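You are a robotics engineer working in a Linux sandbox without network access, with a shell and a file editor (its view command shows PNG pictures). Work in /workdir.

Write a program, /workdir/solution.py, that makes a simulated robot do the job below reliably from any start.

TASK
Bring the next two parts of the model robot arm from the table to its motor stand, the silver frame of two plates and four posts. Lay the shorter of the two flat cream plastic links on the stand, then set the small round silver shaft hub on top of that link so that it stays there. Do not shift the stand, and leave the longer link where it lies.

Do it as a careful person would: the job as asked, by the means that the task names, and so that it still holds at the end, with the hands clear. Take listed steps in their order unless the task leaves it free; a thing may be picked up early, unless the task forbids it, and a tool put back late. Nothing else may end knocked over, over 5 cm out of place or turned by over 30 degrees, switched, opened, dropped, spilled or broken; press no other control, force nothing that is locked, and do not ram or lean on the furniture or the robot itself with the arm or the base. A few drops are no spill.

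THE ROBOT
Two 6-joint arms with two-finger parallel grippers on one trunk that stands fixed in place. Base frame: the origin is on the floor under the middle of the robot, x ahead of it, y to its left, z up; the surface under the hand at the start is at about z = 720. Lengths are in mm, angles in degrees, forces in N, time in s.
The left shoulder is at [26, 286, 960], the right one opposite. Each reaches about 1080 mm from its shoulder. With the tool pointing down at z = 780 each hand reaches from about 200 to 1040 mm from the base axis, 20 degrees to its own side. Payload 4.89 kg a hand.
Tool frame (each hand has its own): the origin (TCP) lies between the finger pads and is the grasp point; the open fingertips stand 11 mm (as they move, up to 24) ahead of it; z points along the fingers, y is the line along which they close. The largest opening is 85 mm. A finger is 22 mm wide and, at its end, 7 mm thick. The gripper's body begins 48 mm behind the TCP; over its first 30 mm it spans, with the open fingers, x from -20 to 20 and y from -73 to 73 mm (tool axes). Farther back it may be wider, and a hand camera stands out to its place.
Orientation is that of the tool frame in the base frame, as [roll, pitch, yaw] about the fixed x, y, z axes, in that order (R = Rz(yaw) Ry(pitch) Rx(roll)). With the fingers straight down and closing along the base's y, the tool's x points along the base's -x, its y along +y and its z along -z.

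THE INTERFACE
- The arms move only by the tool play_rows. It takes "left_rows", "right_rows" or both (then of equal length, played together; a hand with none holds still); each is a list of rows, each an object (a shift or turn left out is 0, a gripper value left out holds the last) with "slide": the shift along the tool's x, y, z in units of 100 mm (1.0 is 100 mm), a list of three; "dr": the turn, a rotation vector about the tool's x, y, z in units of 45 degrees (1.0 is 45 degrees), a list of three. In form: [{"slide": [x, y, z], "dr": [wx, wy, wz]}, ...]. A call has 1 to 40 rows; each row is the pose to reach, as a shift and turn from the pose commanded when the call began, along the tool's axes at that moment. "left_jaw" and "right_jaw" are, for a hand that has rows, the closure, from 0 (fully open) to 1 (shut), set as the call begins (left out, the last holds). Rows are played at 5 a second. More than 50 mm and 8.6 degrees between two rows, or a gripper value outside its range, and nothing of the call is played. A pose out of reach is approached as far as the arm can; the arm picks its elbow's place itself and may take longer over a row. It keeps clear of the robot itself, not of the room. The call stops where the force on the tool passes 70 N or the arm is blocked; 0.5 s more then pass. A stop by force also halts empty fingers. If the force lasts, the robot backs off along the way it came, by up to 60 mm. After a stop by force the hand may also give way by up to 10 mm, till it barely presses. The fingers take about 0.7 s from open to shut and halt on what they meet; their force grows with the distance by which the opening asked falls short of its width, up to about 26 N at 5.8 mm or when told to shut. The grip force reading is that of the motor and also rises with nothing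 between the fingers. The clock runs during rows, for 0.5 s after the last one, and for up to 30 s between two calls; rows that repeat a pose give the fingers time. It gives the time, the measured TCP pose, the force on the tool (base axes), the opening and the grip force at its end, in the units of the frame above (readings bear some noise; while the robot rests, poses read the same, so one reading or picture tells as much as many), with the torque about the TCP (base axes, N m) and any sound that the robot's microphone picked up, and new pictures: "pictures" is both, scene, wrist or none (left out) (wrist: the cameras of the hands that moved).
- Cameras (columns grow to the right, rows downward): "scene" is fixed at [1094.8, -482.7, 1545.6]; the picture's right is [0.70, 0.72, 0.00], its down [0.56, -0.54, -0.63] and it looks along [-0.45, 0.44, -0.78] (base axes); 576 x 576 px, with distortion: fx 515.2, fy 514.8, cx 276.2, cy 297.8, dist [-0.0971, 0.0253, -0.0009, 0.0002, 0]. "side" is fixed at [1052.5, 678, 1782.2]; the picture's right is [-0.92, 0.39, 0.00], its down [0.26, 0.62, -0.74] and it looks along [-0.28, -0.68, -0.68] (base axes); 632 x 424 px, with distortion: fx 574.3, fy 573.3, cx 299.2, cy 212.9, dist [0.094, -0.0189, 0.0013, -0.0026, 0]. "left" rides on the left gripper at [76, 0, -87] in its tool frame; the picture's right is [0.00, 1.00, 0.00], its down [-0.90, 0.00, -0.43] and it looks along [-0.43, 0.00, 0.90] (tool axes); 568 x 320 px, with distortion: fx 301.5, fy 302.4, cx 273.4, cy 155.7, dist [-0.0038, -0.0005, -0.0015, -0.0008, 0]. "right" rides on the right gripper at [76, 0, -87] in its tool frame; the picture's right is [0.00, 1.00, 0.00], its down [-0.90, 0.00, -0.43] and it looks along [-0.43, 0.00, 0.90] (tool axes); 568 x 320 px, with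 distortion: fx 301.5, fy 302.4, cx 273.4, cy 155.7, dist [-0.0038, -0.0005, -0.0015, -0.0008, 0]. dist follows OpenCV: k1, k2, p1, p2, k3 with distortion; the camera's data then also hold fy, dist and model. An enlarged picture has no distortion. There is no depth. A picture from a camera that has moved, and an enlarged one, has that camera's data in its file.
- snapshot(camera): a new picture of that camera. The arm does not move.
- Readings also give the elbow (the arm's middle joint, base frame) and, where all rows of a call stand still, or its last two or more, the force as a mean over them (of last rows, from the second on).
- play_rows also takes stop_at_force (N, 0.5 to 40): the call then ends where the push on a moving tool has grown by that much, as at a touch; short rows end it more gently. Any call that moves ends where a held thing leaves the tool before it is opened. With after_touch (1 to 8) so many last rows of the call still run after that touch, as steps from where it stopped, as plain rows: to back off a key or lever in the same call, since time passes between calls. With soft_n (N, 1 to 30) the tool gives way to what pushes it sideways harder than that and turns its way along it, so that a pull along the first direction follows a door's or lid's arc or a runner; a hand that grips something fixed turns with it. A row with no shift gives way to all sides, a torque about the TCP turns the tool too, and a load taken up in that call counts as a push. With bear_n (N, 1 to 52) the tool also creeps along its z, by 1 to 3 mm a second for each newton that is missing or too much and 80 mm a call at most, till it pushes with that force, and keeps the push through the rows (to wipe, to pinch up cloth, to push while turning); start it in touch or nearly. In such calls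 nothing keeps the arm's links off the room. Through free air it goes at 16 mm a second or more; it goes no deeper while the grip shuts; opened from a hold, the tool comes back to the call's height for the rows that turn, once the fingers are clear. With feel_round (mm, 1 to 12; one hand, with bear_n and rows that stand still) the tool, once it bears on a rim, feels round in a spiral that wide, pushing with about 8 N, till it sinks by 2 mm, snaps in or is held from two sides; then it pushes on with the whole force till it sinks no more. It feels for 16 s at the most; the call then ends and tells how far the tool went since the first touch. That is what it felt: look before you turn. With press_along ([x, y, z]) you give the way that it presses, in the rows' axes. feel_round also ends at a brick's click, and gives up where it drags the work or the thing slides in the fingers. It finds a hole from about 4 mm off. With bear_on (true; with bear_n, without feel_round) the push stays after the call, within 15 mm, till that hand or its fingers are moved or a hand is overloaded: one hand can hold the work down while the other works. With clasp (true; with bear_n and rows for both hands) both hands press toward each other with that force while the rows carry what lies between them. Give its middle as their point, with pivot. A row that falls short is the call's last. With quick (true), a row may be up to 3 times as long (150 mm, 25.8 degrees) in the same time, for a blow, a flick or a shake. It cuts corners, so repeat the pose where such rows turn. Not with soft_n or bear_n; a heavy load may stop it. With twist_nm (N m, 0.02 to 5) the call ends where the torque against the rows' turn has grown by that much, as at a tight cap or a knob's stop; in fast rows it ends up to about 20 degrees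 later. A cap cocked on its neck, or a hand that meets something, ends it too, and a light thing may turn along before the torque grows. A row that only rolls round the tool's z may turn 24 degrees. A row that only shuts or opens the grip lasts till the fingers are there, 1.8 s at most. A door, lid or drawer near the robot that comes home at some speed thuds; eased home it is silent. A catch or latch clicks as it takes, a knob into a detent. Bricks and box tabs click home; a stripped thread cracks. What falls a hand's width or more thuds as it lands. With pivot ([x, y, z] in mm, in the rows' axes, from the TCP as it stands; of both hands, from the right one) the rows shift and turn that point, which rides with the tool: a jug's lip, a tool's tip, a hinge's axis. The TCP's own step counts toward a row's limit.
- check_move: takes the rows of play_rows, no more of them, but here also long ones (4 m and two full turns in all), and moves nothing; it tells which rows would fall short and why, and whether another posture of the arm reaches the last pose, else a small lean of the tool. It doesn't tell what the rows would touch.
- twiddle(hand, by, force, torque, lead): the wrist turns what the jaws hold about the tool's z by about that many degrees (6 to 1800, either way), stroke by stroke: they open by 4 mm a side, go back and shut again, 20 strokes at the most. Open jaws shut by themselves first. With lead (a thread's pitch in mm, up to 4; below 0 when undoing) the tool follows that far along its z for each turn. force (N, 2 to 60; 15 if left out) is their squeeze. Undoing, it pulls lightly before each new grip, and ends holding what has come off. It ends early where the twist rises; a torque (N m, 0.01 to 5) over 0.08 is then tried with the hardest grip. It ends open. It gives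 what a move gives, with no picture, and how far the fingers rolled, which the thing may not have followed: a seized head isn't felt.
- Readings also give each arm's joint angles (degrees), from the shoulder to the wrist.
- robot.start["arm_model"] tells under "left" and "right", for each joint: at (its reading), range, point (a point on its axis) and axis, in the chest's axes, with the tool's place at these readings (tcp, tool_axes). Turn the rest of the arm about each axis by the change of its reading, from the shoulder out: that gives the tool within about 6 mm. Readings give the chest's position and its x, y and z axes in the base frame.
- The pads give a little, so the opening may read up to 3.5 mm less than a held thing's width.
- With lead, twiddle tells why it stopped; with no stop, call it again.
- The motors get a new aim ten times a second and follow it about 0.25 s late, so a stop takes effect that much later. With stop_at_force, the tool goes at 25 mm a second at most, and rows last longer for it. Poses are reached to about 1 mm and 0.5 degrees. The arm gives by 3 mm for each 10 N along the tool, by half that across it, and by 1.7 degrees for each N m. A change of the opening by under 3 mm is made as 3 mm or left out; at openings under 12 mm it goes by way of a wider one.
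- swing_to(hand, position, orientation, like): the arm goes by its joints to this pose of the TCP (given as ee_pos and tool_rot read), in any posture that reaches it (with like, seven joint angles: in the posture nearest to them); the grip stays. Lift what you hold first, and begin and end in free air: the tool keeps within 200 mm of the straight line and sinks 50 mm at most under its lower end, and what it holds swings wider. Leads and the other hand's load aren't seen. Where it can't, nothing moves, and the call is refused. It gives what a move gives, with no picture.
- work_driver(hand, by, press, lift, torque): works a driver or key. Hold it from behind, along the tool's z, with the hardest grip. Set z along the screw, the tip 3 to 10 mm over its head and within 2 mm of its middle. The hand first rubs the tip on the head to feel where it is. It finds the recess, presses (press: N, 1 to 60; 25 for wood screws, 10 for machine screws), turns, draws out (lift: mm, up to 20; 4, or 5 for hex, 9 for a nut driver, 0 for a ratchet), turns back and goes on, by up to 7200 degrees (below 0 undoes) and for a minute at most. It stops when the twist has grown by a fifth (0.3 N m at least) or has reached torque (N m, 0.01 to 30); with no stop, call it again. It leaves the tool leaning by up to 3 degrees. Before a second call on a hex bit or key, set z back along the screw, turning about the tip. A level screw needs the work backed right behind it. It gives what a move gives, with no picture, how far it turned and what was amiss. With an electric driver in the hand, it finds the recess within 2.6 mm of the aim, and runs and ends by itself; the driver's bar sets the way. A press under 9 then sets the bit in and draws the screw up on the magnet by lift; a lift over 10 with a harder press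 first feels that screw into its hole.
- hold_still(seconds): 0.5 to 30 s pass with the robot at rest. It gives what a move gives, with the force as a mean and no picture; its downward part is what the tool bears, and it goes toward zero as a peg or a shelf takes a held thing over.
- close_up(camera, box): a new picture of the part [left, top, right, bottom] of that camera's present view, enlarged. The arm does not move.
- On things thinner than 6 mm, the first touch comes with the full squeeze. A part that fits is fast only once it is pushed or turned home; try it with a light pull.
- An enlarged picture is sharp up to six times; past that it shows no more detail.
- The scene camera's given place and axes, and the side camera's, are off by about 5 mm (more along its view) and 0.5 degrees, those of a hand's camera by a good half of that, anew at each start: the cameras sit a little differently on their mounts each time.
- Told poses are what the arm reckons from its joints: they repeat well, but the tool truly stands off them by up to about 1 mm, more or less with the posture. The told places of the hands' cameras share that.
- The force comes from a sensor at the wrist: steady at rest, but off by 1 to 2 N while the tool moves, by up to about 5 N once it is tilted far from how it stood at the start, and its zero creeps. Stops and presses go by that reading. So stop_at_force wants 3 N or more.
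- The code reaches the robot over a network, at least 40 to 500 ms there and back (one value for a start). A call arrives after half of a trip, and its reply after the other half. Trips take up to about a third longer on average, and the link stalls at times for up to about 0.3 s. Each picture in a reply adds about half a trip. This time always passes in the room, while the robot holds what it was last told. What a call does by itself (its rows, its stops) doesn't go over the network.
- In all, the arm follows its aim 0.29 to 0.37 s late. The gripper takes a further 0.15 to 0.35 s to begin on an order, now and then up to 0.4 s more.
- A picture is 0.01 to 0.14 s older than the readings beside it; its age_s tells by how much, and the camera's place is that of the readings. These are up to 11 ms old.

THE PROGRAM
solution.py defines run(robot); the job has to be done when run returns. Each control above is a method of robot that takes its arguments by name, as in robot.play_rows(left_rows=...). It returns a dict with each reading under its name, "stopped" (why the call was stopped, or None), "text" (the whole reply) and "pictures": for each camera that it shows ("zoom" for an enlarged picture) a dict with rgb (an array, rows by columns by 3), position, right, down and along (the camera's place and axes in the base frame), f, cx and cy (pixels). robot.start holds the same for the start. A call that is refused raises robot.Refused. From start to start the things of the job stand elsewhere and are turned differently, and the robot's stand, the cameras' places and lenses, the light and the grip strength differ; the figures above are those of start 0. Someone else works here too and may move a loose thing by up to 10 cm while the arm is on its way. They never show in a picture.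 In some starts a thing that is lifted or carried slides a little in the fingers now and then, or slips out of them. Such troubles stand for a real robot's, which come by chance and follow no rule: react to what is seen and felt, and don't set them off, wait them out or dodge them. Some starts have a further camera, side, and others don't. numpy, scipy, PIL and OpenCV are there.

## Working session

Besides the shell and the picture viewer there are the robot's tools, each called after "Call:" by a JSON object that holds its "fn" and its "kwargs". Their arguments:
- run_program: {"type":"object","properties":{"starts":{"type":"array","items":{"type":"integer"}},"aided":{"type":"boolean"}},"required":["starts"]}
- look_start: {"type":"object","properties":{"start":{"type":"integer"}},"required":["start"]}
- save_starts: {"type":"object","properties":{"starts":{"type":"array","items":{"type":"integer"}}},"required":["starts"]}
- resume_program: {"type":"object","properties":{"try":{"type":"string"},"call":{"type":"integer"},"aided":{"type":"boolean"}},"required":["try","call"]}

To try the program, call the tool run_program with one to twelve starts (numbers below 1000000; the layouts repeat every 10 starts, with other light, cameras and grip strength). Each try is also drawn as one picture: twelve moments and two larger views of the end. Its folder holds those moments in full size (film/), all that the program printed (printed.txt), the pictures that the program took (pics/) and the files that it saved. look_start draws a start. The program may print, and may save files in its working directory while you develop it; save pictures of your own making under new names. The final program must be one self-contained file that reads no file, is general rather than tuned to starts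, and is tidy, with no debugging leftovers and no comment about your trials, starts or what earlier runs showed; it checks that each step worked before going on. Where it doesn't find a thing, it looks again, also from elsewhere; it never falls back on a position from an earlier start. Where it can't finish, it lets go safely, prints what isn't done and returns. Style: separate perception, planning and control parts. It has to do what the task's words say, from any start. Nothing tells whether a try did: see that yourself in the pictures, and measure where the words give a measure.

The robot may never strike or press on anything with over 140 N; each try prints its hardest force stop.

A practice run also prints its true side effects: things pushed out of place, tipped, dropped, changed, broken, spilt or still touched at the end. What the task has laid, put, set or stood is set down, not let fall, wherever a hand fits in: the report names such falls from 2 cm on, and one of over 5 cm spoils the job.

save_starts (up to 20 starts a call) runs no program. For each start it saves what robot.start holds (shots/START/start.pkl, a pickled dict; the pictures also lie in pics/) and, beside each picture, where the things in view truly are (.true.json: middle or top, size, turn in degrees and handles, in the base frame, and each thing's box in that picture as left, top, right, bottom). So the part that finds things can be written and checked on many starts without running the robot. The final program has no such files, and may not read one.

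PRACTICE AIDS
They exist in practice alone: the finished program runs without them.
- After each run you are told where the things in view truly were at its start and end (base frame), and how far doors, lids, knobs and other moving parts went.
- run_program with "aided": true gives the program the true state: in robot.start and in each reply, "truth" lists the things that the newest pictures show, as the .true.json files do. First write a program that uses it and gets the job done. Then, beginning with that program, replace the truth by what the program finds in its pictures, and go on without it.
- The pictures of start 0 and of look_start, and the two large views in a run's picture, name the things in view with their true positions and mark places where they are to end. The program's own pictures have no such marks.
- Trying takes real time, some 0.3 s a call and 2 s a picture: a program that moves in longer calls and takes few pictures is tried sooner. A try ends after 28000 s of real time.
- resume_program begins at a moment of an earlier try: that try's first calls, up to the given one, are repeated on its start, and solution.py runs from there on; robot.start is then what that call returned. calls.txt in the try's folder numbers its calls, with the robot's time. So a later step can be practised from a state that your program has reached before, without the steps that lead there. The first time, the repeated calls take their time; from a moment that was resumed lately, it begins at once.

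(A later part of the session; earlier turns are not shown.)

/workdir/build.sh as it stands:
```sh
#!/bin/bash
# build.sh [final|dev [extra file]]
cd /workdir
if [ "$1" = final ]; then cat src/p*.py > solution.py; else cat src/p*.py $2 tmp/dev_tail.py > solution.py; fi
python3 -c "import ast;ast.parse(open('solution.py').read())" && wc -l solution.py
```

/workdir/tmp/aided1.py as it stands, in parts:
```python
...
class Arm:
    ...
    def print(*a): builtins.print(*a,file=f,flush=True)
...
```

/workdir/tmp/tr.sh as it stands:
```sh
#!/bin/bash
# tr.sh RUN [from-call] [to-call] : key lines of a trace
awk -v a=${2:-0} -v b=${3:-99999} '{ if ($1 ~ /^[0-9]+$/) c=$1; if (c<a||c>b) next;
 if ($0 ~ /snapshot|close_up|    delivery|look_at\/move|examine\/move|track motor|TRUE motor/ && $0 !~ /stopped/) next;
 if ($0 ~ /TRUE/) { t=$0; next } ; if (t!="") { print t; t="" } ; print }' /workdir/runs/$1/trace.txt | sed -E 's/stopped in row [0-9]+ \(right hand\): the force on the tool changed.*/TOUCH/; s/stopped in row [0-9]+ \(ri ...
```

Call:
{"fn": "run_program", "kwargs": {"starts": [120,121,122,123,124,125,126,127,128,129]}}

```text
start 120: the program ran to its end; ended at 141 s after 76 calls; force stops 0; side effects: none; picture: runs/028_start120/film.png
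truly, at the start (base frame, mm): short link middle [653.0, -132.0, 728.0], turned -164.0 degrees; motor stand middle [997.0, -146.0, 799.0], turned -98.0 degrees; shaft hub middle [622.0, 30.0, 726.0], turned 55.0 degrees; power supply plug middle [775.0, 98.0, 757.0], turned -90.0 degrees; left outlet box switch middle [776.0, 162.0, 750.0], turned to 10.0 degrees (shut -10.0, open 10.0); power supply cord middle [749.0, 53.0, 735.0]; printed wheel middle [772.0, -252.0, 760.0], turned to 0.0 degrees (shut 0.0, open 360.0); long link middle [600.0, -421.0, 728.0], turned -90.0 degrees; speed knob middle [759.0, -118.0, 752.0], turned to 0.0 degrees (shut 0.0, open 270.0); motor return lead middle [798.0, -16.0, 726.0]; motor test rig middle [772.0, -180.0, 751.0], turned -90.0 degrees; direction switch middle [789.0, -125.0, 756.0], turned to -0.0 degrees (shut -25.0, open 25.0)
truly, at the end (base frame, mm): short link middle [998.0, -144.0, 887.0], turned 65.0 degrees; motor stand middle [997.0, -146.0, 799.0], turned -98.0 degrees; shaft hub middle [984.0, -174.0, 902.0], turned 56.0 degrees; printed wheel middle [772.0, -252.0, 760.0], turned to 0.0 degrees (shut 0.0, open 360.0); speed knob middle [759.0, -118.0, 752.0], turned to 0.0 degrees (shut 0.0, open 270.0); motor test rig middle [772.0, -180.0, 751.0], turned -90.0 degrees; long link middle [600.0, -421.0, 728.0], turned -90.0 degrees; direction switch middle [789.0, -125.0, 756.0], turned to -0.0 degrees (shut -25.0, open 25.0); test probe middle [754.0, -360.0, 726.0], turned -90.0 degrees; USB plug middle [848.0, -198.0, 752.0], turned -96.0 degrees; wire connector middle [980.0, -230.0, 881.0], turned -102.0 degrees; black meter lead middle [840.0, -160.0, 732.0]
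truly, parts that move: left outlet box switch turns from -10 (shut) to 10 (open) degrees: 10 at the start, 10 to 10 on the way, 10 at the end; printed wheel turns from 0 (shut) to 360 (open) degrees: 0 at the start, 0 to 0 on the way, 0 at the end; speed knob turns from 0 (shut) to 270 (open) degrees: 0 at the start, 0 to 0 on the way, 0 at the end; direction switch turns from -25 (shut) to 25 (open) degrees: -0 at the start, -0 to -0 on the way, -0 at the end; meter dial turns from 0 (shut) to 270 (open) degrees: 0 at the start, 0 to 0 on the way, 0 at the end; space bar slides from 0 (shut) to 2 (open) mm: -0 at the start, -0 to -0 on the way, -0 at the end; test button slides from 0 (shut) to 2 (open) mm: -0 at the start, -0 to -0 on the way, -0 at the end; voltage trimmer turns from 0 (shut) to 240 (open) degrees: 120 at the start, 120 to 120 on the way, 120 at the end
Done: the short link lies on the stand and the shaft hub stands on it.

start 121: the program ran to its end; ended at 147 s after 76 calls; force stops 0; side effects: none; picture: runs/028_start121/film.png
truly, at the start (base frame, mm): short link middle [552.0, 68.0, 728.0], turned -61.0 degrees; motor stand middle [997.0, -46.0, 799.0], turned -98.0 degrees; shaft hub middle [515.0, -59.0, 726.0], turned 30.0 degrees; power supply plug middle [775.0, 198.0, 757.0], turned -90.0 degrees; left outlet box switch middle [776.0, 262.0, 750.0], turned to 10.0 degrees (shut -10.0, open 10.0); power supply cord middle [749.0, 153.0, 735.0]; long link middle [600.0, -321.0, 728.0], turned -90.0 degrees; printed wheel middle [772.0, -152.0, 760.0], turned to 0.0 degrees (shut 0.0, open 360.0); motor return lead middle [798.0, 84.0, 726.0]; speed knob middle [759.0, -18.0, 752.0], turned to 0.0 degrees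 (shut 0.0, open 270.0); motor test rig middle [772.0, -80.0, 751.0], turned -90.0 degrees; test probe middle [754.0, -260.0, 726.0], turned -90.0 degrees; direction switch middle [789.0, -25.0, 756.0], turned to -0.0 degrees (shut -25.0, open 25.0); motor lead middle [827.0, 71.0, 726.0]
truly, at the end (base frame, mm): short link middle [995.0, -50.0, 887.0], turned -119.0 degrees; motor stand middle [997.0, -46.0, 799.0], turned -98.0 degrees; shaft hub middle [1011.0, -21.0, 902.0], turned 30.0 degrees; long link middle [600.0, -321.0, 728.0], turned -90.0 degrees; printed wheel middle [772.0, -152.0, 760.0], turned to 0.0 degrees (shut 0.0, open 360.0); test probe middle [754.0, -260.0, 726.0], turned -90.0 degrees; motor test rig middle [772.0, -80.0, 751.0], turned -90.0 degrees; speed knob middle [759.0, -18.0, 752.0], turned to 0.0 degrees (shut 0.0, open 270.0)
truly, parts that move: left outlet box switch turns from -10 (shut) to 10 (open) degrees: 10 at the start, 10 to 10 on the way, 10 at the end; printed wheel turns from 0 (shut) to 360 (open) degrees: 0 at the start, 0 to 0 on the way, 0 at the end; speed knob turns from 0 (shut) to 270 (open) degrees: 0 at the start, 0 to 0 on the way, 0 at the end; direction switch turns from -25 (shut) to 25 (open) degrees: -0 at the start, -0 to -0 on the way, -0 at the end; space bar slides from 0 (shut) to 2 (open) mm: -0 at the start, -0 to -0 on the way, -0 at the end; meter dial turns from 0 (shut) to 270 (open) degrees: 0 at the start, 0 to 0 on the way, 0 at the end; test button slides from 0 (shut) to 2 (open) mm: -0 at the start, -0 to -0 on the way, -0 at the end; voltage trimmer turns from 0 (shut) to 240 (open) degrees: 120 at the start, 120 to 120 on the way, 120 at the end
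Done: the short link lies on the stand and the shaft hub stands on it.

start 122: the program ran to its end; ended at 128 s after 76 calls; force stops 0; side effects: none; picture: runs/028_start122/film.png
truly, at the start (base frame, mm): short link middle [533.0, -6.0, 728.0], turned 67.0 degrees; motor stand middle [997.0, -96.0, 799.0], turned -98.0 degrees; shaft hub middle [646.0, 2.0, 726.0], turned -69.0 degrees; power supply plug middle [775.0, 148.0, 757.0], turned -90.0 degrees; left outlet box switch middle [776.0, 212.0, 750.0], turned to 10.0 degrees (shut -10.0, open 10.0); power supply cord middle [749.0, 103.0, 735.0]; motor return lead middle [798.0, 34.0, 726.0]; printed wheel middle [772.0, -202.0, 760.0], turned to 0.0 degrees (shut 0.0, open 360.0); long link middle [600.0, -371.0, 728.0], turned -90.0 degrees; speed knob middle [759.0, -68.0, 752.0], turned to 0.0 degrees (shut 0.0, open 270.0)
truly, at the end (base frame, mm): short link middle [998.0, -93.0, 887.0], turned 63.0 degrees; motor stand middle [997.0, -96.0, 799.0], turned -98.0 degrees; shaft hub middle [984.0, -121.0, 902.0], turned -69.0 degrees; printed wheel middle [772.0, -202.0, 760.0], turned to 0.0 degrees (shut 0.0, open 360.0); long link middle [600.0, -371.0, 728.0], turned -90.0 degrees; test probe middle [754.0, -310.0, 726.0], turned -90.0 degrees; motor test rig middle [772.0, -130.0, 751.0], turned -90.0 degrees; speed knob middle [759.0, -68.0, 752.0], turned to 0.0 degrees (shut 0.0, open 270.0); direction switch middle [789.0, -75.0, 756.0], turned to -0.0 degrees (shut -25.0, open 25.0); USB plug middle [848.0, -148.0, 752.0], turned -96.0 degrees; wire connector middle [980.0, -180.0, 881.0], turned -102.0 degrees; USB cable middle [862.0, -279.0, 735.0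]
truly, parts that move: left outlet box switch turns from -10 (shut) to 10 (open) degrees: 10 at the start, 10 to 10 on the way, 10 at the end; printed wheel turns from 0 (shut) to 360 (open) degrees: 0 at the start, 0 to 0 on the way, 0 at the end; speed knob turns from 0 (shut) to 270 (open) degrees: 0 at the start, 0 to 0 on the way, 0 at the end; meter dial turns from 0 (shut) to 270 (open) degrees: 0 at the start, 0 to 0 on the way, 0 at the end; space bar slides from 0 (shut) to 2 (open) mm: -0 at the start, -0 to -0 on the way, -0 at the end; direction switch turns from -25 (shut) to 25 (open) degrees: -0 at the start, -0 to -0 on the way, -0 at the end; test button slides from 0 (shut) to 2 (open) mm: -0 at the start, -0 to -0 on the way, -0 at the end; voltage trimmer turns from 0 (shut) to 240 (open) degrees: 120 at the start, 120 to 120 on the way, 120 at the end
Done: the short link lies on the stand and the shaft hub stands on it.

start 123: the program ran to its end; ended at 132 s after 76 calls; force stops 0; side effects: none; picture: runs/028_start123/film.png
truly, at the start (base frame, mm): short link middle [457.0, -64.0, 728.0], turned 107.0 degrees; motor stand middle [947.0, -146.0, 799.0], turned -98.0 degrees; shaft hub middle [459.0, 134.0, 726.0], turned 92.0 degrees; left outlet box switch middle [726.0, 162.0, 750.0], turned to 10.0 degrees (shut -10.0, open 10.0); power supply plug middle [725.0, 98.0, 757.0], turned -90.0 degrees; power supply cord middle [699.0, 53.0, 735.0]; printed wheel middle [722.0, -252.0, 760.0], turned to 0.0 degrees (shut 0.0, open 360.0); speed knob middle [709.0, -118.0, 752.0], turned to 0.0 degrees (shut 0.0, open 270.0); motor test rig middle [722.0, -180.0, 751.0], turned -90.0 degrees; direction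 switch middle [739.0, -125.0, 756.0], turned to -0.0 degrees (shut -25.0, open 25.0); long link middle [550.0, -421.0, 728.0], turned -90.0 degrees; power supply middle [892.0, 121.0, 745.0], turned -128.0 degrees; cooling fan middle [936.0, 162.0, 761.0], turned to 0.0 degrees (shut 0.0, open 360.0); motor return lead middle [748.0, -16.0, 726.0]; USB plug middle [798.0, -198.0, 752.0], turned -96.0 degrees; test probe middle [704.0, -360.0, 726.0], turned -90.0 degrees
truly, at the end (base frame, mm): short link middle [949.0, -140.0, 887.0], turned 69.0 degrees; motor stand middle [947.0, -146.0, 799.0], turned -98.0 degrees; shaft hub middle [938.0, -171.0, 902.0], turned 16.0 degrees; printed wheel middle [722.0, -252.0, 760.0], turned to 0.0 degrees (shut 0.0, open 360.0); speed knob middle [709.0, -118.0, 752.0], turned to 0.0 degrees (shut 0.0, open 270.0); motor test rig middle [722.0, -180.0, 751.0], turned -90.0 degrees; direction switch middle [739.0, -125.0, 756.0], turned to -0.0 degrees (shut -25.0, open 25.0); wire connector middle [930.0, -230.0, 881.0], turned -102.0 degrees; USB plug middle [798.0, -198.0, 752.0], turned -96.0 degrees; test probe middle [704.0, -360.0, 726.0], turned -90.0 degrees; long link middle [550.0, -421.0, 728.0], turned -90.0 degrees; black meter lead middle [790.0, -160.0, 732.0]; USB cable middle [812.0, -329.0, 735.0]; link wire middle [818.0, -139.0, 731.0], turned -96.0 degrees; link wire middle [823.0, -144.0, 731.0], turned -96.0 degrees; link wire middle [827.0, -149.0, 731.0], turned -96.0 degrees
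truly, parts that move: left outlet box switch turns from -10 (shut) to 10 (open) degrees: 10 at the start, 10 to 10 on the way, 10 at the end; printed wheel turns from 0 (shut) to 360 (open) degrees: 0 at the start, 0 to 0 on the way, 0 at the end; speed knob turns from 0 (shut) to 270 (open) degrees: 0 at the start, 0 to 0 on the way, 0 at the end; direction switch turns from -25 (shut) to 25 (open) degrees: -0 at the start, -0 to -0 on the way, -0 at the end; cooling fan turns from 0 (shut) to 360 (open) degrees: 0 at the start, 0 to 0 on the way, 0 at the end; test button slides from 0 (shut) to 2 (open) mm: -0 at the start, -0 to -0 on the way, -0 at the end; meter dial turns from 0 (shut) to 270 (open) degrees: 0 at the start, 0 to 0 on the way, 0 at the end; space bar slides from 0 (shut) to 2 (open) mm: -0 at the start, -0 to -0 on the way, -0 at the end
Done: the short link lies on the stand and the shaft hub stands on it.

start 124: the program ran to its end; ended at 158 s after 80 calls; force stops 0; side effects: none; picture: runs/028_start124/film.png
truly, at the start (base frame, mm): short link middle [573.0, -263.0, 728.0], turned 141.0 degrees; motor stand middle [997.0, -146.0, 799.0], turned -98.0 degrees; shaft hub middle [619.0, -167.0, 726.0], turned 2.0 degrees; power supply plug middle [775.0, 98.0, 757.0], turned -90.0 degrees; long link middle [600.0, -421.0, 728.0], turned -90.0 degrees; power supply cord middle [749.0, 53.0, 735.0]; left outlet box switch middle [776.0, 162.0, 750.0], turned to 10.0 degrees (shut -10.0, open 10.0); test probe middle [754.0, -360.0, 726.0], turned -90.0 degrees; motor return lead middle [798.0, -16.0, 726.0]; speed knob middle [759.0, -118.0, 752.0], turned to 0.0 degrees (shut 0.0, open 270.0); printed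 wheel middle [772.0, -252.0, 760.0], turned to 0.0 degrees (shut 0.0, open 360.0); direction switch middle [789.0, -125.0, 756.0], turned to -0.0 degrees (shut -25.0, open 25.0); motor lead middle [827.0, -29.0, 726.0]; red meter lead middle [840.0, -515.0, 726.0]
truly, at the end (base frame, mm): short link middle [999.0, -142.0, 887.0], turned 65.0 degrees; motor stand middle [997.0, -146.0, 799.0], turned -98.0 degrees; shaft hub middle [985.0, -171.0, 902.0], turned 2.0 degrees; printed wheel middle [772.0, -252.0, 760.0], turned to 0.0 degrees (shut 0.0, open 360.0); speed knob middle [759.0, -118.0, 752.0], turned to 0.0 degrees (shut 0.0, open 270.0); motor test rig middle [772.0, -180.0, 751.0], turned -90.0 degrees; long link middle [600.0, -421.0, 728.0], turned -90.0 degrees; direction switch middle [789.0, -125.0, 756.0], turned to -0.0 degrees (shut -25.0, open 25.0); test probe middle [754.0, -360.0, 726.0], turned -90.0 degrees; USB plug middle [848.0, -198.0, 752.0], turned -96.0 degrees; wire connector middle [980.0, -230.0, 881.0], turned -102.0 degrees; black meter lead middle [840.0, -160.0, 732.0]
truly, parts that move: left outlet box switch turns from -10 (shut) to 10 (open) degrees: 10 at the start, 10 to 10 on the way, 10 at the end; speed knob turns from 0 (shut) to 270 (open) degrees: 0 at the start, 0 to 0 on the way, 0 at the end; printed wheel turns from 0 (shut) to 360 (open) degrees: 0 at the start, 0 to 0 on the way, 0 at the end; direction switch turns from -25 (shut) to 25 (open) degrees: -0 at the start, -0 to -0 on the way, -0 at the end; meter dial turns from 0 (shut) to 270 (open) degrees: 0 at the start, 0 to 0 on the way, 0 at the end; space bar slides from 0 (shut) to 2 (open) mm: -0 at the start, -0 to -0 on the way, -0 at the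 end; test button slides from 0 (shut) to 2 (open) mm: -0 at the start, -0 to -0 on the way, -0 at the end; voltage trimmer turns from 0 (shut) to 240 (open) degrees: 120 at the start, 120 to 120 on the way, 120 at the end
Done: the short link lies on the stand and the shaft hub stands on it.

start 125: the program ran to its end; ended at 145 s after 76 calls; force stops 0; side effects: none; picture: runs/028_start125/film.png
truly, at the start (base frame, mm): short link middle [601.0, -143.0, 728.0], turned -127.0 degrees; motor stand middle [1047.0, -146.0, 799.0], turned -98.0 degrees; shaft hub middle [707.0, -13.0, 726.0], turned -149.0 degrees; long link middle [650.0, -421.0, 728.0], turned -90.0 degrees; printed wheel middle [822.0, -252.0, 760.0], turned to 0.0 degrees (shut 0.0, open 360.0); test probe middle [804.0, -360.0, 726.0], turned -90.0 degrees; power supply plug middle [825.0, 98.0, 757.0], turned -90.0 degrees; motor test rig middle [822.0, -180.0, 751.0], turned -90.0 degrees; speed knob middle [809.0, -118.0, 752.0], turned to 0.0 degrees (shut 0.0, open 270.0); power supply cord middle [799.0, 53.0, 735.0]; left outlet box switch middle [826.0, 162.0, 750.0], turned to 10.0 degrees (shut -10.0, open 10.0)
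truly, at the end (base frame, mm): short link middle [1044.0, -149.0, 887.0], turned -130.0 degrees; motor stand middle [1047.0, -146.0, 799.0], turned -98.0 degrees; shaft hub middle [1064.0, -124.0, 902.0], turned -150.0 degrees; printed wheel middle [822.0, -252.0, 760.0], turned to 0.0 degrees (shut 0.0, open 360.0); long link middle [650.0, -421.0, 728.0], turned -90.0 degrees; speed knob middle [809.0, -118.0, 752.0], turned to 0.0 degrees (shut 0.0, open 270.0); motor test rig middle [822.0, -180.0, 751.0], turned -90.0 degrees; direction switch middle [839.0, -125.0, 756.0], turned to -0.0 degrees (shut -25.0, open 25.0); test probe middle [804.0, -360.0, 726.0], turned -90.0 degrees
truly, parts that move: printed wheel turns from 0 (shut) to 360 (open) degrees: 0 at the start, 0 to 0 on the way, 0 at the end; speed knob turns from 0 (shut) to 270 (open) degrees: 0 at the start, 0 to 0 on the way, 0 at the end; left outlet box switch turns from -10 (shut) to 10 (open) degrees: 10 at the start, 10 to 10 on the way, 10 at the end; meter dial turns from 0 (shut) to 270 (open) degrees: 0 at the start, 0 to 0 on the way, 0 at the end; direction switch turns from -25 (shut) to 25 (open) degrees: -0 at the start, -0 to -0 on the way, -0 at the end; test button slides from 0 (shut) to 2 (open) mm: -0 at the start, -0 to -0 on the way, -0 at the end; voltage trimmer turns from 0 (shut) to 240 (open) degrees: 120 at the start, 120 to 120 on the way, 120 at the end; tweezers leg turns from 0 (shut) to 4 (open) degrees: -0 at the start, -0 to -0 on the way, -0 at the end
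Done: the short link lies on the stand and the shaft hub stands on it.

start 126: the program ran to its end; ended at 122 s after 76 calls; force stops 0; side effects: none; picture: runs/028_start126/film.png
truly, at the start (base frame, mm): short link middle [629.0, -202.0, 728.0], turned -58.0 degrees; motor stand middle [997.0, -96.0, 799.0], turned -98.0 degrees; shaft hub middle [562.0, 63.0, 726.0], turned -109.0 degrees; long link middle [600.0, -371.0, 728.0], turned -90.0 degrees; power supply plug middle [775.0, 148.0, 757.0], turned -90.0 degrees; left outlet box switch middle [776.0, 212.0, 750.0], turned to 10.0 degrees (shut -10.0, open 10.0); power supply cord middle [749.0, 103.0, 735.0]; test probe middle [754.0, -310.0, 726.0], turned -90.0 degrees; printed wheel middle [772.0, -202.0, 760.0], turned to 0.0 degrees (shut 0.0, open 360.0); red meter lead middle [840.0, -465.0, 726.0]; motor return lead middle [798.0, 34.0, 726.0]; speed knob middle [759.0, -68.0, 752.0], turned to 0.0 degrees (shut 0.0, open 270.0); USB cable middle [862.0, -279.0, 735.0]; insulated screwdriver middle [744.0, -683.0, 726.0], turned 180.0 degrees; motor lead middle [827.0, 21.0, 726.0]; direction switch middle [789.0, -75.0, 756.0], turned to -0.0 degrees (shut -25.0, open 25.0)
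truly, at the end (base frame, mm): short link middle [994.0, -100.0, 887.0], turned -119.0 degrees; motor stand middle [997.0, -96.0, 799.0], turned -98.0 degrees; shaft hub middle [1011.0, -71.0, 902.0], turned -114.0 degrees; printed wheel middle [772.0, -202.0, 760.0], turned to 0.0 degrees (shut 0.0, open 360.0); long link middle [600.0, -371.0, 728.0], turned -90.0 degrees; test probe middle [754.0, -310.0, 726.0], turned -90.0 degrees; motor test rig middle [772.0, -130.0, 751.0], turned -90.0 degrees; speed knob middle [759.0, -68.0, 752.0], turned to 0.0 degrees (shut 0.0, open 270.0); direction switch middle [789.0, -75.0, 756.0], turned to -0.0 degrees (shut -25.0, open 25.0); USB plug middle [848.0, -147.0, 752.0], turned -96.0 degrees; wire connector middle [980.0, -180.0, 881.0], turned -102.0 degrees
truly, parts that move: left outlet box switch turns from -10 (shut) to 10 (open) degrees: 10 at the start, 10 to 10 on the way, 10 at the end; printed wheel turns from 0 (shut) to 360 (open) degrees: 0 at the start, 0 to 0 on the way, 0 at the end; speed knob turns from 0 (shut) to 270 (open) degrees: 0 at the start, 0 to 0 on the way, 0 at the end; direction switch turns from -25 (shut) to 25 (open) degrees: -0 at the start, -0 to -0 on the way, -0 at the end; meter dial turns from 0 (shut) to 270 (open) degrees: 0 at the start, 0 to 0 on the way, 0 at the end; space bar slides from 0 (shut) to 2 (open) mm: -0 at the start, -0 to -0 on the way, -0 at the end; test button slides from 0 (shut) to 2 (open) mm: -0 at the start, -0 to -0 on the way, -0 at the end; voltage trimmer turns from 0 (shut) to 240 (open) degrees: 120 at the start, 120 to 120 on the way, 120 at the end
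Done: the short link lies on the stand and the shaft hub stands on it.

start 127: the program ran to its end; ended at 129 s after 76 calls; force stops 0; side effects: none; picture: runs/028_start127/film.png
truly, at the start (base frame, mm): short link middle [603.0, -87.0, 728.0], turned 63.0 degrees; motor stand middle [997.0, -146.0, 799.0], turned -98.0 degrees; shaft hub middle [652.0, 26.0, 726.0], turned -79.0 degrees; power supply plug middle [775.0, 98.0, 757.0], turned -90.0 degrees; left outlet box switch middle [776.0, 162.0, 750.0], turned to 10.0 degrees (shut -10.0, open 10.0); power supply cord middle [749.0, 53.0, 735.0]; printed wheel middle [772.0, -252.0, 760.0], turned to 0.0 degrees (shut 0.0, open 360.0); long link middle [600.0, -421.0, 728.0], turned -90.0 degrees; speed knob middle [759.0, -118.0, 752.0], turned to 0.0 degrees (shut 0.0, open 270.0); motor return lead middle [798.0, -16.0, 726.0]
truly, at the end (base frame, mm): short link middle [999.0, -141.0, 887.0], turned 65.0 degrees; motor stand middle [997.0, -146.0, 799.0], turned -98.0 degrees; shaft hub middle [986.0, -171.0, 902.0], turned -78.0 degrees; printed wheel middle [772.0, -252.0, 760.0], turned to 0.0 degrees (shut 0.0, open 360.0); speed knob middle [759.0, -118.0, 752.0], turned to 0.0 degrees (shut 0.0, open 270.0); motor test rig middle [772.0, -180.0, 751.0], turned -90.0 degrees; long link middle [600.0, -421.0, 728.0], turned -90.0 degrees; direction switch middle [789.0, -125.0, 756.0], turned to -0.0 degrees (shut -25.0, open 25.0); test probe middle [754.0, -360.0, 726.0], turned -90.0 degrees; USB plug middle [848.0, -198.0, 752.0], turned -96.0 degrees; wire connector middle [980.0, -230.0, 881.0], turned -102.0 degrees; black meter lead middle [840.0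, -160.0, 732.0]
truly, parts that move: left outlet box switch turns from -10 (shut) to 10 (open) degrees: 10 at the start, 10 to 10 on the way, 10 at the end; printed wheel turns from 0 (shut) to 360 (open) degrees: 0 at the start, 0 to 0 on the way, 0 at the end; speed knob turns from 0 (shut) to 270 (open) degrees: 0 at the start, 0 to 0 on the way, 0 at the end; meter dial turns from 0 (shut) to 270 (open) degrees: 0 at the start, 0 to 0 on the way, 0 at the end; space bar slides from 0 (shut) to 2 (open) mm: -0 at the start, -0 to -0 on the way, -0 at the end; direction switch turns from -25 (shut) to 25 (open) degrees: -0 at the start, -0 to -0 on the way, -0 at the end; test button slides from 0 (shut) to 2 (open) mm: -0 at the start, -0 to -0 on the way, -0 at the end; voltage trimmer turns from 0 (shut) to 240 (open) degrees: 120 at the start, 120 to 120 on the way, 120 at the end
Done: the short link lies on the stand and the shaft hub stands on it.

start 128: the program ran to its end; ended at 123 s after 76 calls; force stops 0; side effects: none; picture: runs/028_start128/film.png
truly, at the start (base frame, mm): short link middle [624.0, -209.0, 728.0], turned 52.0 degrees; motor stand middle [997.0, -146.0, 799.0], turned -98.0 degrees; shaft hub middle [517.0, -12.0, 726.0], turned 30.0 degrees; power supply plug middle [775.0, 98.0, 757.0], turned -90.0 degrees; left outlet box switch middle [776.0, 162.0, 750.0], turned to 10.0 degrees (shut -10.0, open 10.0); power supply cord middle [749.0, 53.0, 735.0]; long link middle [600.0, -421.0, 728.0], turned -90.0 degrees; test probe middle [754.0, -360.0, 726.0], turned -90.0 degrees; motor return lead middle [798.0, -16.0, 726.0]; printed wheel middle [772.0, -252.0, 760.0], turned to 0.0 degrees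 (shut 0.0, open 360.0); motor lead middle [827.0, -29.0, 726.0]; speed knob middle [759.0, -118.0, 752.0], turned to 0.0 degrees (shut 0.0, open 270.0); red meter lead middle [840.0, -515.0, 726.0]; power supply middle [942.0, 121.0, 745.0], turned -128.0 degrees; direction switch middle [789.0, -125.0, 756.0], turned to -0.0 degrees (shut -25.0, open 25.0)
truly, at the end (base frame, mm): short link middle [1000.0, -141.0, 887.0], turned 65.0 degrees; motor stand middle [997.0, -146.0, 799.0], turned -98.0 degrees; shaft hub middle [986.0, -171.0, 902.0], turned -30.0 degrees; printed wheel middle [772.0, -252.0, 760.0], turned to 0.0 degrees (shut 0.0, open 360.0); speed knob middle [759.0, -118.0, 752.0], turned to 0.0 degrees (shut 0.0, open 270.0); long link middle [600.0, -421.0, 728.0], turned -90.0 degrees; motor test rig middle [772.0, -180.0, 751.0], turned -90.0 degrees; direction switch middle [789.0, -125.0, 756.0], turned to -0.0 degrees (shut -25.0, open 25.0); test probe middle [754.0, -360.0, 726.0], turned -90.0 degrees; USB plug middle [848.0, -198.0, 752.0], turned -96.0 degrees; wire connector middle [980.0, -230.0, 881.0], turned -102.0 degrees; black meter lead middle [840.0, -160.0, 732.0]
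truly, parts that move: left outlet box switch turns from -10 (shut) to 10 (open) degrees: 10 at the start, 10 to 10 on the way, 10 at the end; printed wheel turns from 0 (shut) to 360 (open) degrees: 0 at the start, 0 to 0 on the way, 0 at the end; speed knob turns from 0 (shut) to 270 (open) degrees: 0 at the start, 0 to 0 on the way, 0 at the end; direction switch turns from -25 (shut) to 25 (open) degrees: -0 at the start, -0 to -0 on the way, -0 at the end; meter dial turns from 0 (shut) to 270 (open) degrees: 0 at the start, 0 to 0 on the way, 0 at the end; space bar slides from 0 (shut) to 2 (open) mm: -0 at the start, -0 to -0 on the way, -0 at the end; test button slides from 0 (shut) to 2 (open) mm: -0 at the start, -0 to -0 on the way, -0 at the end; voltage trimmer turns from 0 (shut) to 240 (open) degrees: 120 at the start, 120 to 120 on the way, 120 at the end
Done: the short link lies on the stand and the shaft hub stands on it.

start 129: the program ran to its end; ended at 238 s after 119 calls; force stops 0; side effects: none; picture: runs/028_start129/film.png
truly, at the start (base frame, mm): short link middle [572.0, -133.0, 728.0], turned 103.0 degrees; motor stand middle [997.0, -96.0, 799.0], turned -98.0 degrees; shaft hub middle [654.0, 129.0, 726.0], turned 23.0 degrees; printed wheel middle [772.0, -202.0, 760.0], turned to 0.0 degrees (shut 0.0, open 360.0); test probe middle [754.0, -310.0, 726.0], turned -90.0 degrees; long link middle [600.0, -371.0, 728.0], turned -90.0 degrees; wire connector middle [980.0, -180.0, 881.0], turned -102.0 degrees; motor test rig middle [772.0, -130.0, 751.0], turned -90.0 degrees; USB cable middle [862.0, -279.0, 735.0]; USB plug middle [848.0, -148.0, 752.0], turned -96.0 degrees; direction switch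 middle [789.0, -75.0, 756.0], turned to -0.0 degrees (shut -25.0, open 25.0); speed knob middle [759.0, -68.0, 752.0], turned to 0.0 degrees (shut 0.0, open 270.0); meter dial middle [940.0, -296.0, 755.0], turned to 0.0 degrees (shut 0.0, open 270.0); black meter lead middle [840.0, -110.0, 732.0]; red meter lead middle [840.0, -465.0, 726.0]; red supply wire middle [975.0, -221.0, 770.0]
truly, at the end (base frame, mm): short link middle [996.0, -100.0, 887.0], turned -117.0 degrees; motor stand middle [997.0, -96.0, 799.0], turned -98.0 degrees; shaft hub middle [1010.0, -72.0, 902.0], turned 104.0 degrees; printed wheel middle [772.0, -202.0, 760.0], turned to 0.0 degrees (shut 0.0, open 360.0); long link middle [600.0, -371.0, 728.0], turned -90.0 degrees; test probe middle [754.0, -310.0, 726.0], turned -90.0 degrees; motor test rig middle [772.0, -130.0, 751.0], turned -90.0 degrees; speed knob middle [759.0, -68.0, 752.0], turned to 0.0 degrees (shut 0.0, open 270.0); direction switch middle [789.0, -75.0, 756.0], turned to -0.0 degrees (shut -25.0, open 25.0); USB plug middle [848.0, -148.0, 752.0], turned -96.0 degrees; wire connector middle [980.0, -180.0, 881.0], turned -102.0 degrees
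truly, parts that move: printed wheel turns from 0 (shut) to 360 (open) degrees: 0 at the start, 0 to 0 on the way, 0 at the end; direction switch turns from -25 (shut) to 25 (open) degrees: -0 at the start, -0 to -0 on the way, -0 at the end; speed knob turns from 0 (shut) to 270 (open) degrees: 0 at the start, 0 to 0 on the way, 0 at the end; meter dial turns from 0 (shut) to 270 (open) degrees: 0 at the start, 0 to 0 on the way, 0 at the end; space bar slides from 0 (shut) to 2 (open) mm: -0 at the start, -0 to -0 on the way, -0 at the end; test button slides from 0 (shut) to 2 (open) mm: -0 at the start, -0 to -0 on the way, -0 at the end; left outlet box switch turns from -10 (shut) to 10 (open) degrees: 10 at the start, 10 to 10 on the way, 10 at the end; voltage trimmer turns from 0 (shut) to 240 (open) degrees: 120 at the start, 120 to 120 on the way, 120 at the end
Trying again: the part slipped out of the fingers.
Done: the short link lies on the stand and the shaft hub stands on it.
```

```bash
cd /workdir; python3 - <<'E'
import numpy as np
D={110:(999,-141,70,987,-173),111:(994,-50,-120,1011,-21),112:(994,-100,-115,1009,-69),113:(948,-142,74,939,-173),114:(999,-142,64,985,-171),
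115:(1044,-150,-130,1065,-124),116:(995,-99,-112,1008,-67),117:(999,-142,65,985,-173),118:(999,-142,65,985,-172),119:(999,-91,64,984,-121),
120:(998,-144,65,984,-174),121:(995,-50,-119,1011,-21),122:(998,-93,63,984,-121),123:(949,-140,69,938,-171),124:(999,-142,65,985,-171),
125:(1044,-149,-130,1064,-124),126:(994,-100,-119,1011,-71),127:(999,-141,65,986,-171),128:(1000,-141,65,986,-171),129:(996,-100,-117,1010,-72)}
o={k:round(float(np.hypot(x-33*np.cos(np.radians(a))-hx,y-33*np.sin(np.radians(a))-hy)),1) for k,(x,y,a,hx,hy) in D.items()}
print(o,max(o.values()))
E
sed -n 30,46p runs/028_start129/calls.txt; ls runs/028_start129/film; cmp solution.py runs/028_start129/solution.py && echo same
```

```text
{110: 1.2, 111: 0.7, 112: 1.5, 113: 0.7, 114: 0.8, 115: 0.8, 116: 1.5, 117: 1.1, 118: 0.1, 119: 0.6, 120: 0.1, 121: 0.1, 122: 1.7, 123: 0.8, 124: 0.9, 125: 1.2, 126: 1.0, 127: 1.0, 128: 0.1, 129: 1.7} 1.7
30 50.1 s play_rows
31 50.3 s close_up
32 60.7 s play_rows
33 63.8 s play_rows
34 64.0 s snapshot
35 66.9 s play_rows
36 68.0 s play_rows
37 69.8 s play_rows
38 71.1 s play_rows
39 71.3 s snapshot
40 75.7 s play_rows
41 77.1 s play_rows
42 78.6 s play_rows
43 84.5 s play_rows
44 84.8 s snapshot
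45 89.3 s play_rows
46 89.6 s snapshot
00_0s.png
01_17s.png
02_27s.png
03_47s.png
04_67s.png
05_90s.png
06_104s.png
07_133s.png
08_153s.png
09_191s.png
10_212s.png
11_238s.png
same
```

View /workdir/runs/028_start129/film.png

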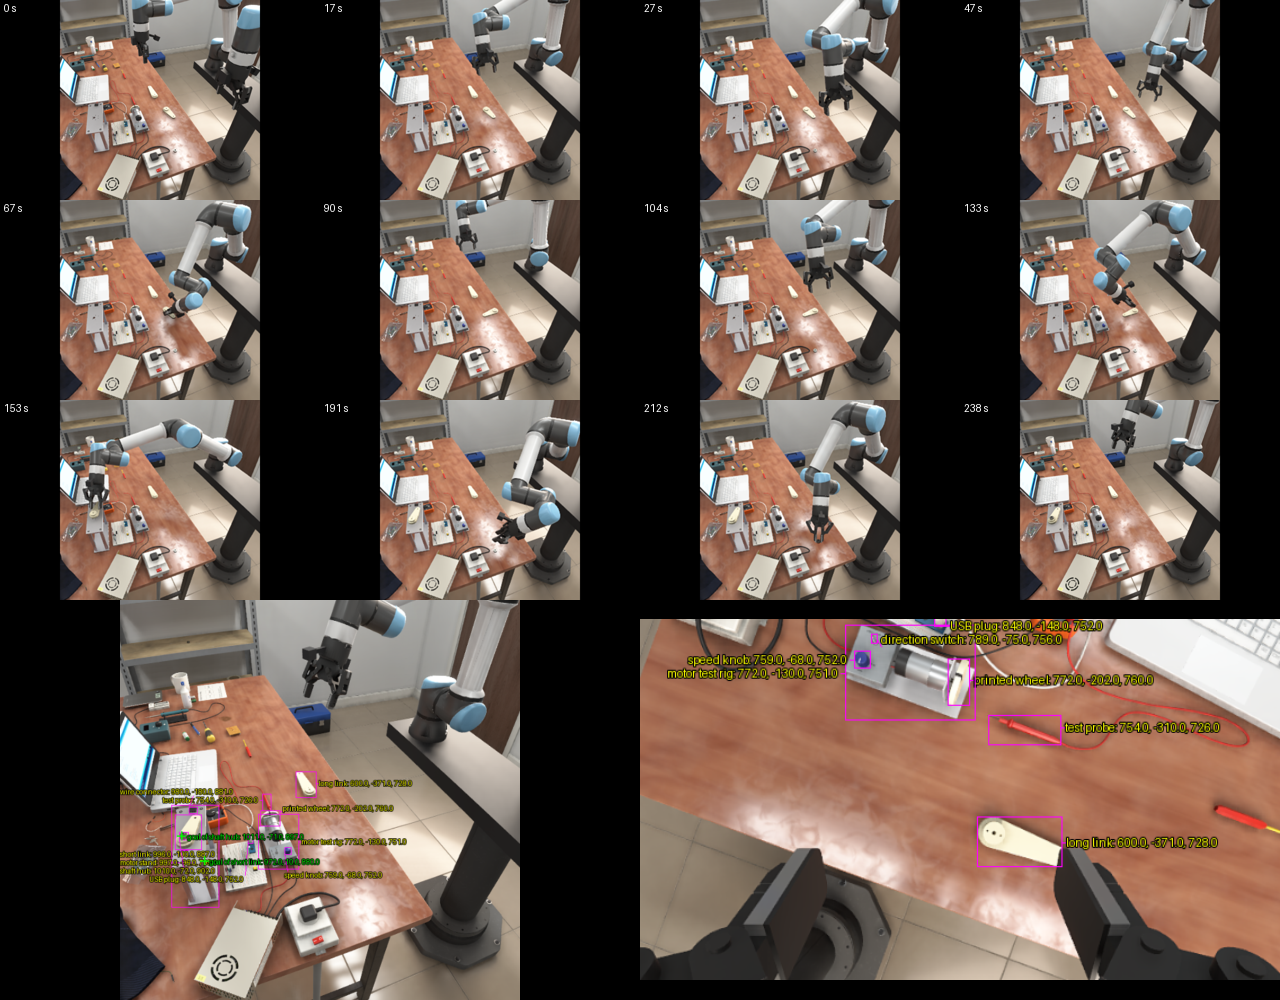

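```bash
cd /workdir && cat tmp/mk.sh; echo ----; cat tmp/drop*.py 2>/dev/null | head -80; echo ----; cat tmp/mover.py; echo ----; cat tmp/ks.sh
```

```text
#!/bin/bash
# mk.sh "DROPS=(1,1);SPAN=(0,300);TIP=30"
cd /workdir; (echo; echo; echo "$1"; cat tmp/drop.py) > tmp/drop_cfg.py; ./build.sh dev tmp/drop_cfg.py
----


def test(robot):
    """Practice only: lets the parts fall on purpose at random moments of their carries."""
    rnd = np.random.default_rng(int(abs(np.sum(robot.start['pictures']['scene']['position'])) * 1000))
    left = {LINK: DROPS[0], HUB: DROPS[1]}
    deliver = Job.deliver
    def patched(job, azimuth):
        hand, thing = job.hand, job.load[0]
        if not left[thing]:
            return deliver(job, azimuth)
        left[thing] -= 1
        angles = Stance(azimuth, hand.stance.lean)
        base = job.plan.stand if thing is LINK else job.laid_link
        lookout = job.over(angles, at_height(base.p - 33 * heading(azimuth), job.seat(thing)[2] + 18))
        path = [hand.stance]
        for w in job.plan.carry_route(hand.stance, lookout):
            st = path[-1].steps_to(w, 40.)
            if len(st) > 1 or np.linalg.norm(w.p - path[-1].p) > 2: path += st
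        d = np.array([level_distance(s.p, lookout.p) for s in path])
        k = int(np.argmin(np.abs(d - rnd.uniform(*SPAN)) - 1e-3 * np.arange(len(d))))
        hand.follow(path[1:k + 1] or [path[0]])
        hand.load_width = None
        tip = rnd.uniform(-1, 1, 2) * TIP
        if TIP and path[k].p[2] > 800:
            try: hand.move(replace(path[k], lean=path[k].lean - abs(tip[0]), cant=tip[1] / 2))
            except Mishap: pass
        hand.follow([hand.stance] * 6, right_jaw=1 - (hand.opening + 8) / 85)
        hand.play([hand.tool] * 5)
        t = [t for c in ('scene', 'right') for t in robot.snapshot(camera=c).get('truth', []) if t['name'] == thing.name][:1]
        print('dropped', thing.name, '->', [(x['centre'], x['yaw'], x['tilt']) for x in t])
        raise Mishap('drop')
    Job.deliver = patched
    try: _run(robot)
    finally: Job.deliver = deliver


DROPS=(1,0);SPAN=(110,290);TIP=15


def test(robot):
    """Practice only: lets the parts fall on purpose at random moments of their carries."""
    rnd = np.random.default_rng(int(abs(np.sum(robot.start['pictures']['scene']['position'])) * 1000))
    left = {LINK: DROPS[0], HUB: DROPS[1]}
    deliver = Job.deliver
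    def patched(job, azimuth):
        hand, thing = job.hand, job.load[0]
        if not left[thing]:
            return deliver(job, azimuth)
        left[thing] -= 1
        angles = Stance(azimuth, hand.stance.lean)
        base = job.plan.stand if thing is LINK else job.laid_link
        lookout = job.over(angles, at_height(base.p - 33 * heading(azimuth), job.seat(thing)[2] + 18))
        path = [hand.stance]
        for w in job.plan.carry_route(hand.stance, lookout):
            st = path[-1].steps_to(w, 40.)
            if len(st) > 1 or np.linalg.norm(w.p - path[-1].p) > 2: path += st
        d = np.array([level_distance(s.p, lookout.p) for s in path])
        k = int(np.argmin(np.abs(d - rnd.uniform(*SPAN)) - 1e-3 * np.arange(len(d))))
        hand.follow(path[1:k + 1] or [path[0]])
        hand.load_width = None
        tip = rnd.uniform(-1, 1, 2) * TIP
        if TIP and path[k].p[2] > 800:
            try: hand.move(replace(path[k], lean=path[k].lean - abs(tip[0]), cant=tip[1] / 2))
            except Mishap: pass
        hand.follow([hand.stance] * 6, right_jaw=1 - (hand.opening + 8) / 85)
        hand.play([hand.tool] * 5)
        t = [t for c in ('scene', 'right') for t in robot.snapshot(camera=c).get('truth', []) if t['name'] == thing.name][:1]
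        print('dropped', thing.name, '->', [(x['centre'], x['yaw'], x['tilt']) for x in t])
        raise Mishap('drop')
    Job.deliver = patched
    try: _run(robot)
    finally: Job.deliver = deliver
----


def test(robot):
    """Practice only: really moves each part once, unknown to the job, just before the hand goes for it."""
    rnd = np.random.default_rng(int(abs(np.sum(robot.start['pictures']['scene']['position'])) * 1000))
    pick, left = Job.pick, {LINK, HUB}
    def patched(job, thing, pose, grasp):
        if thing in left:
            left.discard(thing)
            pick(job, thing, pose, grasp)
            tall = job.plan.clutter.tallest(thing.shape.size + 12)
            size = rnd.choice([6, 12, 20, 35, 60, 100])
            for _ in range(200):
                shift = size * heading(rnd.uniform(0, 360))
                if job.plan.clutter.at(tall, pose.p + shift) < 0 and (pose.p + shift)[0] > job.plan.stand.p[0] - 480: break
            st = job.hand.stance
            st = job.over(Stance(st.azimuth + rnd.uniform(-20, 20), st.lean), pose.p + shift)
            job.hand.move(st.shifted(30 * UP)); job.set_down(st); job.hand.rise(60)
            job.guesses[thing] = [pose]
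            print('moved', thing.name, size)
        return pick(job, thing, pose, grasp)
    Job.pick = patched
    try: _run(robot)
    finally: Job.pick = pick
----
#!/bin/bash
# ks.sh RUN : key steps only
/workdir/tmp/tr.sh $1 $2 $3 | awk '/TRUE link/{t=$0; next} /grip|release|LEFT|rise|TOUCH|recognise|grasp|check_load|RECOV|landings/{ if (t!="" && ($0 ~ /recognise|check_load|RECOV|release/)) {print t; t=""}; print}' | grep -v "pick/rise\|set_down/rise" | sed -E 's/ corner [0-9.]+//; s/^[0-9]+ [0-9.]+ //' | cut -c1-120
```

```bash
cd /workdir && sed -i 's/carry_route(hand.stance, lookout)/carry_route(hand.stance, lookout, job.hang())/' tmp/drop.py && tmp/mk.sh "DROPS=(2,1);SPAN=(300,450);TIP=40"
```

```text
1600 solution.py
```

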